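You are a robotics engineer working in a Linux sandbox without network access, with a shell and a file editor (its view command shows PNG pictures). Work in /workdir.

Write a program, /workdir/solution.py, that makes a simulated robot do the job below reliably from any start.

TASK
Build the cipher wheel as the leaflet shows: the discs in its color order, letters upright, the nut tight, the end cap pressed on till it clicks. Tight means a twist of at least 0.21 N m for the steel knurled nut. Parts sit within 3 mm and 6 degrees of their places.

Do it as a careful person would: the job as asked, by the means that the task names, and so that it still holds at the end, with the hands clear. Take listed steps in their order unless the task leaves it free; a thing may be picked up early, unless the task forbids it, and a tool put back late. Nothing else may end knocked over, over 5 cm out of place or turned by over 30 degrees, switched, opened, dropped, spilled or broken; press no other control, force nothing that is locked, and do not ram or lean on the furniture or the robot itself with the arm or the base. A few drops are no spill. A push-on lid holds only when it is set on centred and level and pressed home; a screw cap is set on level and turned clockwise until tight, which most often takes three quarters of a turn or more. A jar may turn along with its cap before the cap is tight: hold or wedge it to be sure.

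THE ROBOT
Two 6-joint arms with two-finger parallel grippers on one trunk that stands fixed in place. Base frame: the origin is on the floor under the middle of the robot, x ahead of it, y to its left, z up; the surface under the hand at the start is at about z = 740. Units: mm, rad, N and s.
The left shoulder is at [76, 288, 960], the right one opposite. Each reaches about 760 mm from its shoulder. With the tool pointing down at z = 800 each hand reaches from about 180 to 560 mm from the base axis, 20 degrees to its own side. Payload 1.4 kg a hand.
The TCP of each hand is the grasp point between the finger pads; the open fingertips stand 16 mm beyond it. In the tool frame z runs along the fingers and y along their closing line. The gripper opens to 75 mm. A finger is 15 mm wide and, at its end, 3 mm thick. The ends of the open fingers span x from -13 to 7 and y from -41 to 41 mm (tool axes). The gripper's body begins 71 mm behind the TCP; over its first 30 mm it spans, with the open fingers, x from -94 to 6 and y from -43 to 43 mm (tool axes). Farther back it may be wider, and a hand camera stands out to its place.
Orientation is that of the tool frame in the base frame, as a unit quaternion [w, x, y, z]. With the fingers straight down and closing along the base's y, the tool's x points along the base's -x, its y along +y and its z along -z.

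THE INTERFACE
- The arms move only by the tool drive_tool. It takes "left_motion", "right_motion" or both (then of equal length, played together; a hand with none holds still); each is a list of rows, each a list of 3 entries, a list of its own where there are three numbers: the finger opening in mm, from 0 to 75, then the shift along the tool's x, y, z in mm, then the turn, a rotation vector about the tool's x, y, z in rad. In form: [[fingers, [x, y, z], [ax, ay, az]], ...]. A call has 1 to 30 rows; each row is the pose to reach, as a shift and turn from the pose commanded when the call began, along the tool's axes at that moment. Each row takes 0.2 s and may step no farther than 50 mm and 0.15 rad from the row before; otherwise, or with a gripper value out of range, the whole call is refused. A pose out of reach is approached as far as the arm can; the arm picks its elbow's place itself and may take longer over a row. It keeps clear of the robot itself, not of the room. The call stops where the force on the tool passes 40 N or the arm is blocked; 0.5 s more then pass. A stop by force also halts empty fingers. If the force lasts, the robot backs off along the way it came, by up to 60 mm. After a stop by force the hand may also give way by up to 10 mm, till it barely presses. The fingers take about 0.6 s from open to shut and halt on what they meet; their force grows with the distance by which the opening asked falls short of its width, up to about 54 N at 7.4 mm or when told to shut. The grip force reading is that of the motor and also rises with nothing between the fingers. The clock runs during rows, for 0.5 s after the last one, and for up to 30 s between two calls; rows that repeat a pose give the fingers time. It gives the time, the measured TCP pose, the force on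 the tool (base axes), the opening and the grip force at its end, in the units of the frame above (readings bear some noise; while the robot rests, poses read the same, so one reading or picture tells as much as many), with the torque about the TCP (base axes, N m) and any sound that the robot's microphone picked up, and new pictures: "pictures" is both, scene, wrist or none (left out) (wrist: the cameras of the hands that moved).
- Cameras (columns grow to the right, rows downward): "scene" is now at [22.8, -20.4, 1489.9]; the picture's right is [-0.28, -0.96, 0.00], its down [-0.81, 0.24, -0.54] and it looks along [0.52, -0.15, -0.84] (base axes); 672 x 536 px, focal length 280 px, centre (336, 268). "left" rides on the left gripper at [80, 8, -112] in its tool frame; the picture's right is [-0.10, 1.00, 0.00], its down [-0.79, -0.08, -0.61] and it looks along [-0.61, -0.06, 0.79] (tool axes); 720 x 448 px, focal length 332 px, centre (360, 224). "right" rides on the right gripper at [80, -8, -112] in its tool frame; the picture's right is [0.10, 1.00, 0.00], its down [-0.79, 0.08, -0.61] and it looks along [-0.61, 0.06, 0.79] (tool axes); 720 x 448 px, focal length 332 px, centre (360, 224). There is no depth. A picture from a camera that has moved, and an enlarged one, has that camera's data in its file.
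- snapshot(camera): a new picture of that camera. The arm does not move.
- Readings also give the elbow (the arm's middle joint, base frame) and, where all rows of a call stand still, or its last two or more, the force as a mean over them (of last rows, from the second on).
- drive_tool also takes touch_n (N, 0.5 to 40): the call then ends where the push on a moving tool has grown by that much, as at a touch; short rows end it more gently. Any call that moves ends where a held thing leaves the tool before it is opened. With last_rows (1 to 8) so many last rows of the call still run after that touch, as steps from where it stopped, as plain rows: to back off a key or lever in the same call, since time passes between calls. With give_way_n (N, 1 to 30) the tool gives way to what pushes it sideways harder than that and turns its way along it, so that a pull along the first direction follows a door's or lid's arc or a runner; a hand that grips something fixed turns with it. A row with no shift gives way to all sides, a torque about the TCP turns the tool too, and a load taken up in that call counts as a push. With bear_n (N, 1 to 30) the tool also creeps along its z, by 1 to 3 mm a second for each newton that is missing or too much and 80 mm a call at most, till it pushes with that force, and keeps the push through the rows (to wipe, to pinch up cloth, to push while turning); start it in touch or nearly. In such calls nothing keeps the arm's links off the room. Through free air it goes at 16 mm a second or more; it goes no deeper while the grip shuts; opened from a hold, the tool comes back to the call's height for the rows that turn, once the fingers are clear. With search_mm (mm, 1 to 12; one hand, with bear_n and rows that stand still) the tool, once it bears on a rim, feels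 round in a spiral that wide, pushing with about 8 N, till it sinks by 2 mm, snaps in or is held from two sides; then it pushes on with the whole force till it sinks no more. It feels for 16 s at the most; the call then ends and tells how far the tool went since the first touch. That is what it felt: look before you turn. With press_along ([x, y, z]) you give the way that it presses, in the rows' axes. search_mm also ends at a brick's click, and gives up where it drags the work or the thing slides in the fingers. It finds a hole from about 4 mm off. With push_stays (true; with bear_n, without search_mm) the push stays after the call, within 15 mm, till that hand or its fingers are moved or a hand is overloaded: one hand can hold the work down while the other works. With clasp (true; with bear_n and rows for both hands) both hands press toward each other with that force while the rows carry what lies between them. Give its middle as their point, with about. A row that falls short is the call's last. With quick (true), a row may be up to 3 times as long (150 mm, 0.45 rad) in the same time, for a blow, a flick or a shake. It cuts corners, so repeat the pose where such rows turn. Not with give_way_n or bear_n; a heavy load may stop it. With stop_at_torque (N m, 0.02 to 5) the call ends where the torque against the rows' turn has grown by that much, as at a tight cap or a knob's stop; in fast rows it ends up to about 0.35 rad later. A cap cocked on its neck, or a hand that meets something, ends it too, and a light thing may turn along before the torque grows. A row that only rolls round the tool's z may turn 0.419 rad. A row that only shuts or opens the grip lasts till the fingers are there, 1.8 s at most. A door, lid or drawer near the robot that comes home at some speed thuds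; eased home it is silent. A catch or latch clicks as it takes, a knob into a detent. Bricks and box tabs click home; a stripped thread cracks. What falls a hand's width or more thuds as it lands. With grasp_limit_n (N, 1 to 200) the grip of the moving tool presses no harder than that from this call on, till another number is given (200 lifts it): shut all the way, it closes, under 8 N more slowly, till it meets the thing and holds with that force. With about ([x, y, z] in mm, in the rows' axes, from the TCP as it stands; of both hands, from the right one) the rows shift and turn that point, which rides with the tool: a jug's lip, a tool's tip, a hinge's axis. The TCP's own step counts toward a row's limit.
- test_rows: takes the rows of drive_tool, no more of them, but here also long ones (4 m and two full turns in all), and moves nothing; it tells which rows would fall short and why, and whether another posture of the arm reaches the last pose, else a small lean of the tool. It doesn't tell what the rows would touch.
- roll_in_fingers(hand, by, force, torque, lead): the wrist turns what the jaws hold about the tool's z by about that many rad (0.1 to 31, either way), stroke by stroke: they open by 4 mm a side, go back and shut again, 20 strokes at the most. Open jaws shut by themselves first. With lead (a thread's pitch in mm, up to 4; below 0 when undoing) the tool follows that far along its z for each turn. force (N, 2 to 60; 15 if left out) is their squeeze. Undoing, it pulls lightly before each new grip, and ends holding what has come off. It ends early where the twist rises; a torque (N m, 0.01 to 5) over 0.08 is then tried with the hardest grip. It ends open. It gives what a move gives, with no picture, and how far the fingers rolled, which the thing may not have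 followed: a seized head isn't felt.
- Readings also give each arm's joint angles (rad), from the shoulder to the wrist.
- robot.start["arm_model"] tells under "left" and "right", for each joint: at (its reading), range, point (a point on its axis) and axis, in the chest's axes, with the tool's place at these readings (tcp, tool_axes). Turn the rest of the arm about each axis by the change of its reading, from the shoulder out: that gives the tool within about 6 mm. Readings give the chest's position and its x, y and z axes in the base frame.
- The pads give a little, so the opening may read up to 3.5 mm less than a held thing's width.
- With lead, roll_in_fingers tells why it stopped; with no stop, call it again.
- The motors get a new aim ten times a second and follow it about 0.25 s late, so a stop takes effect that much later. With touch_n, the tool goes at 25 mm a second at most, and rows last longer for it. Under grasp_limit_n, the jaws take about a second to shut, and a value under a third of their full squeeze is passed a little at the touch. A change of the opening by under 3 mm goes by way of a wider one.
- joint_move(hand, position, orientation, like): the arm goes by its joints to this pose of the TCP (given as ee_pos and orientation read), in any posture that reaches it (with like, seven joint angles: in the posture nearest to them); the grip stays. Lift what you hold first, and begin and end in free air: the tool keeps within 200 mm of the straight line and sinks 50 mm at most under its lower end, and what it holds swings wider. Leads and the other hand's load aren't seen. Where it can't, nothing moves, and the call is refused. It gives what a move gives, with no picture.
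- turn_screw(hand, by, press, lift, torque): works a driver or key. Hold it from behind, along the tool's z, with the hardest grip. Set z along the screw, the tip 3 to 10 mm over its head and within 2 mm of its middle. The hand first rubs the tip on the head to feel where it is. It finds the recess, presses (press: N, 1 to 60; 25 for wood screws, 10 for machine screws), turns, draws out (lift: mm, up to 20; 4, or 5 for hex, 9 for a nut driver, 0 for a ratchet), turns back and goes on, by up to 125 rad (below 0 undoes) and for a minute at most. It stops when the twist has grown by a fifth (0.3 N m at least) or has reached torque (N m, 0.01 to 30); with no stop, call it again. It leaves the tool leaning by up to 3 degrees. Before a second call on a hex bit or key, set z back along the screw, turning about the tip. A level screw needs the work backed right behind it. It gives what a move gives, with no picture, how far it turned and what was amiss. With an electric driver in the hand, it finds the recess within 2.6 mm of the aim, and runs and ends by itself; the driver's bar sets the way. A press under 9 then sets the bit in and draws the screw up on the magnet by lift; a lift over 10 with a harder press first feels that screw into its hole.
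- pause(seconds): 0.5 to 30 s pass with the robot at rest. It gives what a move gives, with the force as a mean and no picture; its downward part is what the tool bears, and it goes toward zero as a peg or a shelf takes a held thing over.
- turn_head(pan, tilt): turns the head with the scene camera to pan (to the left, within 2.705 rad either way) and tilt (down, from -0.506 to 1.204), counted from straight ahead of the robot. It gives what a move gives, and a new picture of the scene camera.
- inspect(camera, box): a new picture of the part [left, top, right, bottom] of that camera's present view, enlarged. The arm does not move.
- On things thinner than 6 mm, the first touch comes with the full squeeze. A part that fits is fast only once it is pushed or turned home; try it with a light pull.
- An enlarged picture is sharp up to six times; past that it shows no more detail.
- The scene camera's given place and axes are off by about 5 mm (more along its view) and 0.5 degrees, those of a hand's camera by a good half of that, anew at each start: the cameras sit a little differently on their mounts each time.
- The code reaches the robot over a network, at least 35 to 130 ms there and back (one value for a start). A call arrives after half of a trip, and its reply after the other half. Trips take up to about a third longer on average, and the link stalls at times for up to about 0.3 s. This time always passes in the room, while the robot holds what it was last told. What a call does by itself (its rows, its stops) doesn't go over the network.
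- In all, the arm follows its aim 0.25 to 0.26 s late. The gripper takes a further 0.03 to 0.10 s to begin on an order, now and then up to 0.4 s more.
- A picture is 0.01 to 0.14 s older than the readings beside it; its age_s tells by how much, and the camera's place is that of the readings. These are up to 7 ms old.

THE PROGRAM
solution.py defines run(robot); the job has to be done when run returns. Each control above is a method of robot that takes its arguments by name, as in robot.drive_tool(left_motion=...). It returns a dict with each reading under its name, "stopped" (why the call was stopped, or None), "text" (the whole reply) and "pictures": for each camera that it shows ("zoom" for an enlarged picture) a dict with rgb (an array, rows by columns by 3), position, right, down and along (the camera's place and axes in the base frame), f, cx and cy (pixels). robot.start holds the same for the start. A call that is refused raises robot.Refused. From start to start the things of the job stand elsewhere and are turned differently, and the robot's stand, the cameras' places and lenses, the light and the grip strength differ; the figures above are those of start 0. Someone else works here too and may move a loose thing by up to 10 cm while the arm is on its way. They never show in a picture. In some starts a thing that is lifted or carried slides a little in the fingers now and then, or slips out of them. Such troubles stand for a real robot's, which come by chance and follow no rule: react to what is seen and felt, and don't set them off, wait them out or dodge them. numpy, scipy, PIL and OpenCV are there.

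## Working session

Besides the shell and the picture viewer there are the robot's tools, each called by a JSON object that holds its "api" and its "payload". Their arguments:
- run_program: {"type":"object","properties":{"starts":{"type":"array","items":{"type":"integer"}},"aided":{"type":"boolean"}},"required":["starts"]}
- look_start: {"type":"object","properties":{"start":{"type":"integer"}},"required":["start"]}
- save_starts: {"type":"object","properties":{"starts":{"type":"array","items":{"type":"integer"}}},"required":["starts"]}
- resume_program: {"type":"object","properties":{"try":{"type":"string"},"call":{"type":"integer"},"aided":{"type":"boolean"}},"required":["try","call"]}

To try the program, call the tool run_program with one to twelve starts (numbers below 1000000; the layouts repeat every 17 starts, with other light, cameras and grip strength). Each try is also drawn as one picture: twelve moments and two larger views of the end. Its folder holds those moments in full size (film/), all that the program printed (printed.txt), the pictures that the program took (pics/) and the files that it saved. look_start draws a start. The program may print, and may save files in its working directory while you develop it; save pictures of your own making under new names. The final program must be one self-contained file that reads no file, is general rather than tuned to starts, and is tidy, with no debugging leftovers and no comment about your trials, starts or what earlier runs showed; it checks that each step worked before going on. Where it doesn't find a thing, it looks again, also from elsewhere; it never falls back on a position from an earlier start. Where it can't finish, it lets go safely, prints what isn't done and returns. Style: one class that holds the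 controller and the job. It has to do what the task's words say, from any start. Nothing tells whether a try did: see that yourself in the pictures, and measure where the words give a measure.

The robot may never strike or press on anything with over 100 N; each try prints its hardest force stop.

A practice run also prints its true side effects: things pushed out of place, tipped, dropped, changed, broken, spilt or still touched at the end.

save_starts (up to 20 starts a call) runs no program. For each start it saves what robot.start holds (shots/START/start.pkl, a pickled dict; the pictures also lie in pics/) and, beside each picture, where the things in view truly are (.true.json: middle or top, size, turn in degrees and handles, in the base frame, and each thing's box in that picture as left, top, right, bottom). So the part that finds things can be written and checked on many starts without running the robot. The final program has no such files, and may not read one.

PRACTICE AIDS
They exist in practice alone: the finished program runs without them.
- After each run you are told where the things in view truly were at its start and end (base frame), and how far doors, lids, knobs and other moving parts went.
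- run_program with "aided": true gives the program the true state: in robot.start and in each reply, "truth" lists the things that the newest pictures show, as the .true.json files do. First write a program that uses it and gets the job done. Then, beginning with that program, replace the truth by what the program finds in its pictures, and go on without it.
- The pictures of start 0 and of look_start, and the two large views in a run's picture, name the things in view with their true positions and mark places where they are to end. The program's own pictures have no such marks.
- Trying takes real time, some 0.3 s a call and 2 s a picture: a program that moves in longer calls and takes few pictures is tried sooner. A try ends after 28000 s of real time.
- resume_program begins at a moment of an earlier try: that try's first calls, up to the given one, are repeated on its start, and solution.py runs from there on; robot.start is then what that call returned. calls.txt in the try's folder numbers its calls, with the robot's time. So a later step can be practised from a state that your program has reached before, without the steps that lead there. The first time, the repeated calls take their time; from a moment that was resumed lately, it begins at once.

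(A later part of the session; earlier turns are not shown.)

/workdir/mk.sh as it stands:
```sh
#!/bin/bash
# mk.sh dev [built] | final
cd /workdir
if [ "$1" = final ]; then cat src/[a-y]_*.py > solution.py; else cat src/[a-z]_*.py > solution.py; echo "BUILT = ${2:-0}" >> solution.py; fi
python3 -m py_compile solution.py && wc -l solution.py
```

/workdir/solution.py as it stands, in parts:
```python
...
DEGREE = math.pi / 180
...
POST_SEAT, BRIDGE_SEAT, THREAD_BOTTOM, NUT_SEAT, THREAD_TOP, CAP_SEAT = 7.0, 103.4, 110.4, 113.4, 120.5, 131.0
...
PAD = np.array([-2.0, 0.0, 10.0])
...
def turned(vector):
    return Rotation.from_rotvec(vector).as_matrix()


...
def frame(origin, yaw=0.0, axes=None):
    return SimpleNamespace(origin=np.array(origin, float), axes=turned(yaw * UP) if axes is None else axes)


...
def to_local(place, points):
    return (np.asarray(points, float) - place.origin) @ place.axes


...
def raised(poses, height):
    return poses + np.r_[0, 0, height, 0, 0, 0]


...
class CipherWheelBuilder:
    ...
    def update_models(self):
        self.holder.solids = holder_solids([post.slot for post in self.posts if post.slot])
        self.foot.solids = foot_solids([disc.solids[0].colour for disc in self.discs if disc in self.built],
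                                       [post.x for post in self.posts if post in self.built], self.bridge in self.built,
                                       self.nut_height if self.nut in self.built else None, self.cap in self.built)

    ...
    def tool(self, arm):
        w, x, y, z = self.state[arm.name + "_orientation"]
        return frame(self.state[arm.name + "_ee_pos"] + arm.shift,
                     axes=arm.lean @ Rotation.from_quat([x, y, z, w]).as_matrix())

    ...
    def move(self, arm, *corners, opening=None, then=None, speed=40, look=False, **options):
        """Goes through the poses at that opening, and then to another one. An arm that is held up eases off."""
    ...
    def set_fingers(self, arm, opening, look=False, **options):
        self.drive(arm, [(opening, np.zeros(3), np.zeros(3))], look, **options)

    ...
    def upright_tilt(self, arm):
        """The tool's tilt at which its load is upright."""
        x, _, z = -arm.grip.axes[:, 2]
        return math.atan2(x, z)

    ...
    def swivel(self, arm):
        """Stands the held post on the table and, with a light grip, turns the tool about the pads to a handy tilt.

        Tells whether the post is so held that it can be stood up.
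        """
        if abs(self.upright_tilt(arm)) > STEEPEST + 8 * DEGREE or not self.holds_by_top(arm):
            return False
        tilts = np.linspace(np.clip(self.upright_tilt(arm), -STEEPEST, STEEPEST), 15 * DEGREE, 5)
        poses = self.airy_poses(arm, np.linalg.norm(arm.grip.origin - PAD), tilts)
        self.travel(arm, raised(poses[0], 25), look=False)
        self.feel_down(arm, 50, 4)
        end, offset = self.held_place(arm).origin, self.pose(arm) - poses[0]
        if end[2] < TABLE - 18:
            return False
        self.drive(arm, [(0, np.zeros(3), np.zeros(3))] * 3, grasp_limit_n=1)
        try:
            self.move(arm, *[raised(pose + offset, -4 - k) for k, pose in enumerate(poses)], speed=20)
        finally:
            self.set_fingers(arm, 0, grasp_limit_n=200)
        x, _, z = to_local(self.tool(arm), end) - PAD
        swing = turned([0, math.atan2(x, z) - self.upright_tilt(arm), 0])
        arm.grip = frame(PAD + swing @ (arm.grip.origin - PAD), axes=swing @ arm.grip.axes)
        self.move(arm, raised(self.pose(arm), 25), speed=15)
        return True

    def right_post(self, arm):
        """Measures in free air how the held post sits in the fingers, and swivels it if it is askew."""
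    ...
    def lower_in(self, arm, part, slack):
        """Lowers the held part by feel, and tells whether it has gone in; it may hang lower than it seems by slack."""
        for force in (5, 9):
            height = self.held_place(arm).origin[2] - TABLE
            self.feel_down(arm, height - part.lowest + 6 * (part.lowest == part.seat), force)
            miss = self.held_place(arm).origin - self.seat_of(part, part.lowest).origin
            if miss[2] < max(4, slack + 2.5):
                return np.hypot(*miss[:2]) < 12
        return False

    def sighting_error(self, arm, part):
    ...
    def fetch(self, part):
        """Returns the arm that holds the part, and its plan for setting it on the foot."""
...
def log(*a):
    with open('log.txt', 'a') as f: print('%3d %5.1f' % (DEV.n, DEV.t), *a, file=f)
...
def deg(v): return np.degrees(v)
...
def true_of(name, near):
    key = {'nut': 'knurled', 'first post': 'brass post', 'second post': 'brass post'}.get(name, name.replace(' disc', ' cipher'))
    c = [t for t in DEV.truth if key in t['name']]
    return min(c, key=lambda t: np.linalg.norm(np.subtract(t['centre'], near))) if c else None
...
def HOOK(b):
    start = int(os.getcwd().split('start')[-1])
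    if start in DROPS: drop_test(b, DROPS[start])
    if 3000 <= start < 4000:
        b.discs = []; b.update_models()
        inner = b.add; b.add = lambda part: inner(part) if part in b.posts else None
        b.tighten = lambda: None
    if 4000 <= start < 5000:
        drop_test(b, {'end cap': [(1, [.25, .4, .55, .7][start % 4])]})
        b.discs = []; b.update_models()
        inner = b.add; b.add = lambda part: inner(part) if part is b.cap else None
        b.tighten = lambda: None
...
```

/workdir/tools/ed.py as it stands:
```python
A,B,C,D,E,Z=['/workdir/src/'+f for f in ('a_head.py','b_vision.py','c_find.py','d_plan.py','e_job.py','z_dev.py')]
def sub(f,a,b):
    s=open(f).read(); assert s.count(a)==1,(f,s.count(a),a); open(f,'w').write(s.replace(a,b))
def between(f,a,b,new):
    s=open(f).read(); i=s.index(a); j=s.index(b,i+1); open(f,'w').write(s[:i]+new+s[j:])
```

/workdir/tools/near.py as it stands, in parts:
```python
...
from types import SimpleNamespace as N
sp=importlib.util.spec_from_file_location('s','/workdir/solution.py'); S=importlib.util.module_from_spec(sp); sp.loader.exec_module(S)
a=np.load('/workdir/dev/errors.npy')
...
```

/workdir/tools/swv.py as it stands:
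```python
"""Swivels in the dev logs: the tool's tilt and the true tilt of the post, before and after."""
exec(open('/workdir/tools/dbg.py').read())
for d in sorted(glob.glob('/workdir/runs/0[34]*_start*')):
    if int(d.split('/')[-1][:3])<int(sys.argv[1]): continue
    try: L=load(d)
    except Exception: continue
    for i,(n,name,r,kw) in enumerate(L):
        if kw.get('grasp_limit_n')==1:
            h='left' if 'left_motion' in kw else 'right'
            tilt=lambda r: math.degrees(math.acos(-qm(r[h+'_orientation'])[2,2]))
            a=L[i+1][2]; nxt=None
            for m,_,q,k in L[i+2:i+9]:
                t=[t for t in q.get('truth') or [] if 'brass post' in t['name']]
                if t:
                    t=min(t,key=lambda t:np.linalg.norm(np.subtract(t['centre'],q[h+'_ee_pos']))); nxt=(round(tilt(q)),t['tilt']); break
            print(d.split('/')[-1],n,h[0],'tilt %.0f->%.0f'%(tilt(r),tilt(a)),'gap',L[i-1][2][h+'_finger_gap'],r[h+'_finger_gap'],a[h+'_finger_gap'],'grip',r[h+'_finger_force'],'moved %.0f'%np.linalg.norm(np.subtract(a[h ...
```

```bash
cd /workdir && python3 - <<'E'
exec(open('tools/ed.py').read())
sub(E,'''        """Lowers the held part by feel, and tells whether it has gone in; it may hang lower than it seems by slack."""
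''','''        """Lowers the held part by feel, and tells whether it has gone in; it may hang lower than it seems by slack.

        A disc that binds below the thread is only held askew, and slides on once it is let go.
        """
''')
sub(E,'''                return np.hypot(*miss[:2]) < 12
        return False
''','''                return np.hypot(*miss[:2]) < 12
        return part in self.discs and miss[2] + part.lowest < THREAD_BOTTOM + 2 and np.hypot(*miss[:2]) < 6
''')
between(E,'''        try:
            self.move(arm, *[raised(pose + offset''','''        self.move(arm, raised(self.pose(arm), 25), speed=15)
        return True''','''        try:
            self.move(arm, raised(self.pose(arm), -7), speed=20)
            for pose, step in zip(poses[1:] + offset, np.diff(poses[:, 2])):
                self.move(arm, np.r_[pose[:2], self.pose(arm)[2] + step, pose[3:]], speed=20)
        finally:
            self.set_fingers(arm, 0, grasp_limit_n=200)
            x, _, z = to_local(self.tool(arm), end) - PAD
            swing = turned([0, math.atan2(x, z) - self.upright_tilt(arm), 0])
            arm.grip = frame(PAD + swing @ (arm.grip.origin - PAD), axes=swing @ arm.grip.axes)
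''')
sub(Z,'''    if 4000 <= start < 5000:''','''    if 5000 <= start < 6000:
        b.discs = []; b.update_models(); b.tighten = lambda: None
        def add(part):
            if part is not b.posts[0]: return
            arm, plan = b.fetch(part)
            for goal in (38, 15, 58, 15, 38, 15, 58, 15):
                HANDY[0] = goal * DEGREE
                b.swivel(arm); b.set_fingers(arm, 0, look=True)
                log('EXP goal', goal, 'est %.0f tool %.0f' % (deg(b.upright_tilt(arm)), deg(b.pose(arm)[4])), true_of('first post', b.tool(arm).origin)['tilt'], 'len %.0f' % np.linalg.norm(arm.grip.origin - PAD))
            b.right_post(arm); inner(part)
        inner = b.add; b.add = add
    if 4000 <= start < 5000:''')
E
./mk.sh dev; python3 - <<'E'
s=open('/workdir/solution.py').read(); assert s.count('STEEPEST), 15 * DEGREE, 5)')==1
open('/workdir/solution.py','w').write(s.replace('STEEPEST), 15 * DEGREE, 5)','STEEPEST), HANDY[0], 5)')+'HANDY = [15 * DEGREE]\n')
E
```

```text
2180 solution.py
```

{"api": "run_program", "payload": {"starts": [5000,5003,5010], "aided": true}}

```text
start 5000: the program ran to its end; ended at 2190 s after 812 calls; force stops 0; side effects: none; picture: runs/044_start5000/film.png
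truly, at the start (base frame, mm): green iron foot middle [548.0, -34.0, 810.0], turned -20.0 degrees; blue cipher disc middle [430.0, -152.0, 746.0], turned -30.0 degrees; yellow cipher disc middle [562.0, 246.0, 746.0], turned -174.0 degrees; red cipher disc middle [395.0, 252.0, 746.0], turned 173.0 degrees; white cipher disc middle [377.0, -59.0, 746.0], turned 4.0 degrees; purple cipher disc middle [589.0, 77.0, 746.0], turned 101.0 degrees; orange cipher disc middle [367.0, 84.0, 746.0], turned -177.0 degrees; teal cipher disc middle [411.0, 174.0, 746.0], turned 54.0 degrees; brass post middle [598.0, -134.0, 799.0], turned 75.0 degrees; brass post middle [585.0, -180.0, 799.0], turned 75.0 degrees; maple bridge middle [404.0, -230.0, 745.0], turned 178.0 degrees; steel knurled nut middle [445.0, 71.0, 747.0], turned 156.0 degrees; white end cap middle [503.0, 194.0, 750.0], turned -49.0 degrees; brass thumb nut middle [475.0, 294.0, 747.0], turned 90.0 degrees; brass thumb nut middle [455.0, 348.0, 747.0], turned 90.0 degrees; letter block middle [530.0, 340.0, 756.0], turned -87.0 degrees
truly, at the end (base frame, mm): green iron foot middle [461.0, -2.0, 810.0], turned -12.0 degrees; blue cipher disc middle [430.0, -152.0, 746.0], turned -30.0 degrees; yellow cipher disc middle [562.0, 246.0, 746.0], turned -174.0 degrees; red cipher disc middle [395.0, 252.0, 746.0], turned 173.0 degrees; white cipher disc middle [377.0, -59.0, 746.0], turned 4.0 degrees; purple cipher disc middle [589.0, 77.0, 746.0], turned 101.0 degrees; orange cipher disc middle [367.0, 84.0, 746.0], turned -177.0 degrees; teal cipher disc middle [411.0, 174.0, 746.0], turned 54.0 degrees; brass post middle [595.0, -139.0, 799.0], turned 74.0 degrees; brass post middle [400.0, 337.0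, 747.0], turned 30.0 degrees; maple bridge middle [404.0, -230.0, 745.0], turned 178.0 degrees; steel knurled nut middle [473.0, 119.0, 747.0], turned -168.0 degrees; white end cap middle [503.0, 194.0, 750.0], turned -49.0 degrees; cipher leaflet middle [465.0, -481.0, 873.0], turned -91.0 degrees; red stamp handle middle [410.0, 470.0, 768.0], turned -90.0 degrees; letter block middle [425.0, 600.0, 756.0], turned -90.0 degrees
truly, parts that move: hole punch lever turns from 0 (shut) to 27 (open) degrees: -0 at the start, -0 to -0 on the way, -0 at the end; crayon case lid turns from 0 (shut) to 115 (open) degrees: -0 at the start, -0 to -0 on the way, -0 at the end
Trying to set the foot within reach: the foot has been moved.
Trying to put on the first post: no hand brings the first post to the foot.
Trying to put on the first post: the fingers have not closed on the first post.
Trying to put on the first post: no hand brings the first post to the foot.
Trying to put on the first post: no hand brings the first post to the foot.
Trying to put on the first post: the fingers have not closed on the first post.
Trying to put on the first post: no hand brings the first post to the foot.
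Trying to put on the first post: no hand brings the first post to the foot.
Trying to put on the first post: no hand brings the first post to the foot.
Trying to put on the first post: no hand brings the first post to the foot.
Not done: put on the first post; put on the second post; put on the bridge; put on the nut; tighten the nut; press on the end cap.

start 5003: the program ran to its end; ended at 414 s after 185 calls; force stops 0; side effects: none; picture: runs/044_start5003/film.png
truly, at the start (base frame, mm): green iron foot middle [388.0, 24.0, 810.0], turned -125.0 degrees; blue cipher disc middle [357.0, -122.0, 746.0], turned 87.0 degrees; yellow cipher disc middle [488.0, 286.0, 746.0], turned 118.0 degrees; red cipher disc middle [330.0, 156.0, 746.0], turned 178.0 degrees; white cipher disc middle [504.0, 59.0, 746.0], turned 157.0 degrees; purple cipher disc middle [495.0, 187.0, 746.0], turned -7.0 degrees; orange cipher disc middle [287.0, -97.0, 746.0], turned 172.0 degrees; teal cipher disc middle [397.0, 153.0, 746.0], turned -86.0 degrees; brass post middle [447.0, -115.0, 799.0], turned 68.0 degrees; brass post middle [430.0, -160.0, 799.0], turned 68.0 degrees; maple bridge middle [276.0, 41.0, 745.0], turned 102.0 degrees; steel knurled nut middle [326.0, 308.0, 747.0], turned 136.0 degrees; white end cap middle [358.0, 237.0, 750.0], turned 29.0 degrees; brass thumb nut middle [375.0, 344.0, 747.0], turned 90.0 degrees; letter block middle [430.0, 390.0, 756.0], turned -87.0 degrees; brass thumb nut middle [355.0, 398.0, 747.0], turned 90.0 degrees
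truly, at the end (base frame, mm): green iron foot middle [409.0, -26.0, 810.0], turned -142.0 degrees; blue cipher disc middle [357.0, -122.0, 746.0], turned 87.0 degrees; yellow cipher disc middle [488.0, 286.0, 746.0], turned 118.0 degrees; red cipher disc middle [330.0, 156.0, 746.0], turned 178.0 degrees; white cipher disc middle [504.0, 59.0, 746.0], turned 157.0 degrees; purple cipher disc middle [495.0, 187.0, 746.0], turned -7.0 degrees; orange cipher disc middle [287.0, -97.0, 746.0], turned 172.0 degrees; teal cipher disc middle [397.0, 153.0, 746.0], turned -86.0 degrees; brass post middle [441.0, -1.0, 800.0], turned -109.0 degrees; brass post middle [429.0, -160.0, 799.0], turned 68.0 degrees; maple bridge middle [276.0, 41.0, 745.0], turned 102.0 degrees; steel knurled nut middle [326.0, 308.0, 747.0], turned 136.0 degrees; white end cap middle [358.0, 237.0, 750.0], turned 29.0 degrees; cipher leaflet middle [387.0, -421.0, 873.0], turned -92.0 degrees; red stamp handle middle [310.0, 520.0, 768.0], turned -90.0 degrees; brass thumb nut middle [355.0, 398.0, 747.0], turned 90.0 degrees
truly, parts that move: hole punch lever turns from 0 (shut) to 27 (open) degrees: -0 at the start, -0 to -0 on the way, -0 at the end
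Trying to set the foot within reach: the foot has been moved.
Trying to put on the first post: the fingers have not closed on the first post.
The cipher wheel is built.

start 5010: the program ran to its end; ended at 406 s after 178 calls; force stops 0; side effects: none; picture: runs/044_start5010/film.png
truly, at the start (base frame, mm): green iron foot middle [414.0, 14.0, 810.0], turned -16.0 degrees; blue cipher disc middle [257.0, -118.0, 746.0], turned 67.0 degrees; yellow cipher disc middle [377.0, 323.0, 746.0], turned -19.0 degrees; red cipher disc middle [215.0, 298.0, 746.0], turned -163.0 degrees; white cipher disc middle [188.0, 73.0, 746.0], turned 162.0 degrees; purple cipher disc middle [408.0, 128.0, 746.0], turned -119.0 degrees; orange cipher disc middle [284.0, 131.0, 746.0], turned 18.0 degrees; teal cipher disc middle [288.0, 236.0, 746.0], turned 99.0 degrees; brass post middle [398.0, -118.0, 799.0], turned 80.0 degrees; brass post middle [390.0, -165.0, 799.0], turned 80.0 degrees; maple bridge middle [294.0, 2.0, 745.0], turned 102.0 degrees; steel knurled nut middle [217.0, 137.0, 747.0], turned 92.0 degrees; white end cap middle [224.0, 232.0, 750.0], turned -16.0 degrees; letter block middle [330.0, 390.0, 756.0], turned -87.0 degrees; brass thumb nut middle [275.0, 344.0, 747.0], turned 90.0 degrees; pencil middle [521.0, 410.0, 827.0], turned 91.0 degrees
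truly, at the end (base frame, mm): green iron foot middle [414.0, 14.0, 810.0], turned -16.0 degrees; blue cipher disc middle [257.0, -118.0, 746.0], turned 67.0 degrees; yellow cipher disc middle [377.0, 323.0, 746.0], turned -19.0 degrees; red cipher disc middle [215.0, 298.0, 746.0], turned -163.0 degrees; white cipher disc middle [188.0, 73.0, 746.0], turned 162.0 degrees; purple cipher disc middle [408.0, 128.0, 746.0], turned -119.0 degrees; orange cipher disc middle [284.0, 131.0, 746.0], turned 18.0 degrees; teal cipher disc middle [288.0, 236.0, 746.0], turned 99.0 degrees; brass post middle [452.0, 3.0, 800.0], turned -140.0 degrees; brass post middle [390.0, -165.0, 799.0], turned 80.0 degrees; maple bridge middle [294.0, 2.0, 745.0], turned 102.0 degrees; steel knurled nut middle [217.0, 137.0, 747.0], turned 92.0 degrees; white end cap middle [224.0, 232.0, 750.0], turned -16.0 degrees; cipher leaflet middle [341.0, -421.0, 873.0], turned -88.0 degrees; red stamp handle middle [210.0, 520.0, 768.0], turned -90.0 degrees; brass thumb nut middle [255.0, 398.0, 747.0], turned 90.0 degrees
truly, parts that move: crayon case lid turns from 0 (shut) to 115 (open) degrees: -0 at the start, -0 to -0 on the way, -0 at the end; hole punch lever turns from 0 (shut) to 27 (open) degrees: -0 at the start, -0 to -0 on the way, -0 at the end
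Trying to put on the first post: the foot is not where it was seen.
The cipher wheel is built.
```

```bash
cd /workdir && grep -h "EXP goal\|!!" runs/044_*/log.txt | cut -c1-100; python3 tools/swv.py 44 | cut -d' ' -f2-5,12-
```

```text
 13  32.1 !! calibrate the foot has been moved
 58 123.4 EXP goal 38 est 38 tool 37 6 len 91
 69 138.5 EXP goal 15 est 14 tool 13 10 len 91
 80 154.9 EXP goal 58 est 57 tool 56 7 len 91
 91 171.9 EXP goal 15 est 15 tool 16 51 len 91
 94 177.0 EXP goal 38 est 15 tool 15 51 len 91
 97 182.9 EXP goal 15 est 15 tool 15 51 len 91
100 188.7 EXP goal 58 est 15 tool 15 51 len 91
103 194.7 EXP goal 15 est 15 tool 15 51 len 91
180 412.7 !! fetch no hand brings the first post to the foot
243 602.9 !! grasp the fingers have not closed on the first post
305 818.1 !! fetch no hand brings the first post to the foot
384 1045.3 !! fetch no hand brings the first post to the foot
417 1137.4 !! grasp the fingers have not closed on the first post
488 1334.7 !! fetch no hand brings the first post to the foot
561 1544.7 !! fetch no hand brings the first post to the foot
634 1738.5 !! fetch no hand brings the first post to the foot
712 1952.7 EXP goal 38 est 34 tool 38 2 len 78
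723 1968.3 EXP goal 15 est 14 tool 14 6 len 78
734 1983.7 EXP goal 58 est 56 tool 58 15 len 78
737 1988.5 EXP goal 15 est 56 tool 56 13 len 78
740 1993.2 EXP goal 38 est 56 tool 56 13 len 78
743 1998.0 EXP goal 15 est 56 tool 56 13 len 78
746 2002.8 EXP goal 58 est 56 tool 56 14 len 78
749 2007.5 EXP goal 15 est 56 tool 56 14 len 78
805 2179.8 !! fetch no hand brings the first post to the foot
 14  38.2 !! calibrate the foot has been moved
 40  94.7 EXP goal 38 est 37 tool 37 1 len 91
 51 110.9 EXP goal 15 est 12 tool 13 2 len 91
 62 131.6 EXP goal 58 est 57 tool 58 9 len 91
 73 151.3 EXP goal 15 est 12 tool 15 9 len 91
 76 156.4 EXP goal 38 est 12 tool 12 6 len 91
 79 161.5 EXP goal 15 est 12 tool 12 6 len 91
 82 166.6 EXP goal 58 est 12 tool 12 6 len 91
 85 171.7 EXP goal 15 est 12 tool 12 6 len 91
100 235.7 !! grasp the fingers have not closed on the first post
134 313.6 EXP goal 38 est 37 tool 38 164 len 91
145 331.6 EXP goal 15 est 13 tool 14 166 len 91
156 348.6 EXP goal 58 est 58 tool 58 122 len 91
159 353.3 EXP goal 15 est 58 tool 58 122 len 91
162 358.1 EXP goal 38 est 58 tool 58 122 len 91
165 362.9 EXP goal 15 est 58 tool 58 122 len 91
168 367.8 EXP goal 58 est 58 tool 58 122 len 91
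171 372.5 EXP goal 15 est 58 tool 58 122 len 91
 29  68.7 EXP goal 38 est 37 tool 37 1 len 90
 40  83.5 EXP goal 15 est 14 tool 14 3 len 90
 51 101.9 EXP goal 58 est 58 tool 57 2 len 90
 62 121.4 EXP goal 15 est 13 tool 14 3 len 90
 65 127.4 EXP goal 38 est 13 tool 13 4 len 90
 68 134.5 EXP goal 15 est 13 tool 12 4 len 90
 71 141.6 EXP goal 58 est 13 tool 13 4 len 90
 74 148.6 EXP goal 15 est 13 tool 13 4 len 90
111 274.2 !! sight the foot is not where it was seen
129 309.7 EXP goal 38 est 39 tool 38 7 len 91
140 324.6 EXP goal 15 est 15 tool 14 9 len 91
151 341.2 EXP goal 58 est 62 tool 58 42 len 91
154 346.4 EXP goal 15 est 62 tool 62 45 len 91
157 351.9 EXP goal 38 est 62 tool 62 45 len 91
160 357.6 EXP goal 15 est 62 tool 62 45 len 91
163 363.1 EXP goal 58 est 62 tool 62 45 len 91
166 368.4 EXP goal 15 est 62 tool 62 45 len 91
50 r tilt 25->27 moved 7 Fz 3.9 M 0.07 then tool,post (29, 5)
61 r tilt 38->40 moved 6 Fz 2.1 M 0.02 then tool,post (33, 8)
72 r tilt 15->17 moved 6 Fz 5.3 M 0.05 then tool,post (26, 9)
83 r tilt 59->60 moved 4 Fz 2.1 M 0.04 then tool,post (48, 19)
107 r tilt 62->63 moved 4 Fz 1.1 M 0.02 then tool,post (50, 20)
118 r tilt 63->64 moved 3 Fz 3.2 M 0.05 then tool,post (51, 22)
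141 r tilt 57->59 moved 1 Fz 3.4 M 0.05 then tool,post (40, 175)
166 r tilt 60->62 moved 2 Fz 3.1 M 0.07 then tool,post (42, 5)
196 r tilt 58->59 moved 1 Fz 2.3 M 0.04 then tool,post (40, 175)
219 r tilt 59->61 moved 1 Fz 2.4 M 0.03 then tool,post (40, 2)
259 r tilt 61->62 moved 1 Fz 2.4 M 0.05 then tool,post (42, 173)
321 r tilt 60->62 moved 1 Fz 2.9 M 0.04 then tool,post (41, 8)
346 r tilt 57->59 moved 2 Fz 1.5 M 0.04 then tool,post (39, 6)
372 l tilt 58->59 moved 2 Fz 4.0 M 0.04 then tool,post (41, 3)
400 l tilt 55->57 moved 2 Fz 2.4 M 0.03 then tool,post (37, 176)
432 l tilt 59->60 moved 1 Fz 2.6 M 0.02 then tool,post (40, 5)
454 l tilt 58->60 moved 2 Fz 3.9 M 0.00 then tool,post (41, 175)
476 l tilt 49->51 moved 2 Fz 2.2 M 0.03 then tool,post (34, 4)
503 l tilt 50->52 moved 2 Fz 3.2 M 0.05 then tool,post (34, 176)
525 l tilt 50->52 moved 3 Fz 1.7 M 0.07 then tool,post (34, 4)
549 l tilt 50->52 moved 2 Fz 3.0 M 0.05 then tool,post (34, 175)
577 l tilt 59->60 moved 2 Fz 4.2 M 0.05 then tool,post (41, 4)
600 l tilt 55->57 moved 2 Fz 3.3 M 0.04 then tool,post (38, 175)
622 l tilt 56->57 moved 2 Fz 3.6 M 0.04 then tool,post (39, 3)
650 l tilt 55->57 moved 2 Fz 3.2 M 0.03 then tool,post (38, 175)
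671 l tilt 51->52 moved 3 Fz 3.3 M 0.08 then tool,post (35, 3)
693 l tilt 59->61 moved 5 Fz -0.4 M 0.09 then tool,post (49, 7)
704 l tilt 18->19 moved 6 Fz 5.0 M 0.03 then tool,post (23, 2)
715 l tilt 32->34 moved 7 Fz 4.9 M 0.06 then tool,post (28, 4)
726 l tilt 11->13 moved 6 Fz 4.6 M 0.05 then tool,post (22, 6)
768 l tilt 59->61 moved 2 Fz 2.9 M 0.03 then tool,post (41, 176)
793 l tilt 55->56 moved 1 Fz 2.2 M 0.05 then tool,post (38, 4)
32 r tilt 14->15 moved 6 Fz 6.0 M 0.04 then tool,post (20, 1)
43 r tilt 36->38 moved 7 Fz 3.0 M 0.02 then tool,post (31, 2)
54 r tilt 11->12 moved 6 Fz 3.5 M 0.08 then tool,post (22, 1)
65 r tilt 56->58 moved 5 Fz 0.3 M 0.08 then tool,post (47, 9)
115 r tilt 62->64 moved 0 Fz 2.2 M 0.06 then tool,post (42, 168)
126 r tilt 15->17 moved 5 Fz 2.8 M 0.03 then tool,post (2, 178)
137 r tilt 35->37 moved 7 Fz 5.0 M 0.05 then tool,post (30, 166)
148 r tilt 12->11 moved 3 Fz 0.7 M 0.03 then tool,post (23, 155)
21 r tilt 14->15 moved 4 Fz 3.5 M 0.04 then tool,post (19, 1)
32 r tilt 36->38 moved 6 Fz 3.8 M 0.07 then tool,post (32, 3)
43 r tilt 13->14 moved 5 Fz 4.1 M 0.02 then tool,post (23, 3)
54 r tilt 58->59 moved 4 Fz 2.0 M 0.07 then tool,post (47, 1)
96 l tilt 58->60 moved 2 Fz 3.1 M 0.05 then tool,post (42, 3)
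121 l tilt 15->17 moved 5 Fz 4.7 M 0.02 then tool,post (20, 9)
132 l tilt 37->39 moved 9 Fz 3.6 M 0.05 then tool,post (32, 8)
143 l tilt 15->16 moved 2 Fz 5.0 M 0.05 then tool,post (25, 14)
```

```bash
cd /workdir; ls; wc -l src/*; diff -r src_v12 src
```

```text
__pycache__
dev
mk.sh
pics
runs
shots
solution.py
solution_v11.py
solution_v12.py
src
src_v0
src_v1
src_v10
src_v11
src_v12
src_v2
src_v3
src_v4
src_v5
src_v6
src_v7
src_v8
src_v9
start0
tools
view
    89 src/a_head.py
   348 src/b_vision.py
   318 src/c_find.py
   181 src/d_plan.py
  1084 src/e_job.py
   159 src/z_dev.py
  2179 total
diff -r src_v12/d_plan.py src/d_plan.py
36,37c36,40
< def reach_margin(arm, poses):
<     """How far the poses are from the joints' limits and from the robot's body; below zero they are out of reach."""
---
> def reach_margin(arm, poses, snug=False):
>     """How far the poses are from the joints' limits and from the robot's body; below zero they are out of reach.
> 
>     The body gets a wide berth, unless the margin is to be snug.
>     """
55c58,59
<     return np.minimum.reduce([505 - span, 200 * angles, near, stand, column])
---
>     body = np.minimum(stand, column)
>     return np.minimum.reduce([505 - span, 200 * angles, body + 18 if snug else np.minimum(body, near)])
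102c106,107
<     margin = np.minimum(reach_margin(arm, poses), reach_margin(arm, raised(poses, rise)))
---
>     margin, utmost = (np.minimum(reach_margin(arm, poses, snug), reach_margin(arm, raised(poses, rise), snug))
>                       for snug in (False, True))
104c109
<     costs = 3 * shortfall(margin, 25) + 0.3 * roll ** 2
---
>     costs = 3 * shortfall(margin, 25) + (margin < 3) * (20 + 40 * shortfall(utmost, 25)) + 0.3 * roll ** 2
106c111
<     possible = margin > 3
---
>     possible = utmost > 3
diff -r src_v12/e_job.py src/e_job.py
698c698,700
<             self.move(arm, *[raised(pose + offset, -4 - k) for k, pose in enumerate(poses)], speed=20)
---
>             self.move(arm, raised(self.pose(arm), -7), speed=20)
>             for pose, step in zip(poses[1:] + offset, np.diff(poses[:, 2])):
>                 self.move(arm, np.r_[pose[:2], self.pose(arm)[2] + step, pose[3:]], speed=20)
701,703c703,705
<         x, _, z = to_local(self.tool(arm), end) - PAD
<         swing = turned([0, math.atan2(x, z) - self.upright_tilt(arm), 0])
<         arm.grip = frame(PAD + swing @ (arm.grip.origin - PAD), axes=swing @ arm.grip.axes)
---
>             x, _, z = to_local(self.tool(arm), end) - PAD
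>             swing = turned([0, math.atan2(x, z) - self.upright_tilt(arm), 0])
>             arm.grip = frame(PAD + swing @ (arm.grip.origin - PAD), axes=swing @ arm.grip.axes)
813c815,818
<         """Lowers the held part by feel, and tells whether it has gone in; it may hang lower than it seems by slack."""
---
>         """Lowers the held part by feel, and tells whether it has gone in; it may hang lower than it seems by slack.
> 
>         A disc that binds below the thread is only held askew, and slides on once it is let go.
>         """
820c825
<         return False
---
>         return part in self.discs and miss[2] + part.lowest < THREAD_BOTTOM + 2 and np.hypot(*miss[:2]) < 6
diff -r src_v12/z_dev.py src/z_dev.py
131a132,142
>     if 5000 <= start < 6000:
>         b.discs = []; b.update_models(); b.tighten = lambda: None
>         def add(part):
>             if part is not b.posts[0]: return
>             arm, plan = b.fetch(part)
>             for goal in (38, 15, 58, 15, 38, 15, 58, 15):
>                 HANDY[0] = goal * DEGREE
>                 b.swivel(arm); b.set_fingers(arm, 0, look=True)
>                 log('EXP goal', goal, 'est %.0f tool %.0f' % (deg(b.upright_tilt(arm)), deg(b.pose(arm)[4])), true_of('first post', b.tool(arm).origin)['tilt'], 'len %.0f' % np.linalg.norm(arm.grip.origin - PAD))
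>             b.right_post(arm); inner(part)
>         inner = b.add; b.add = add
```

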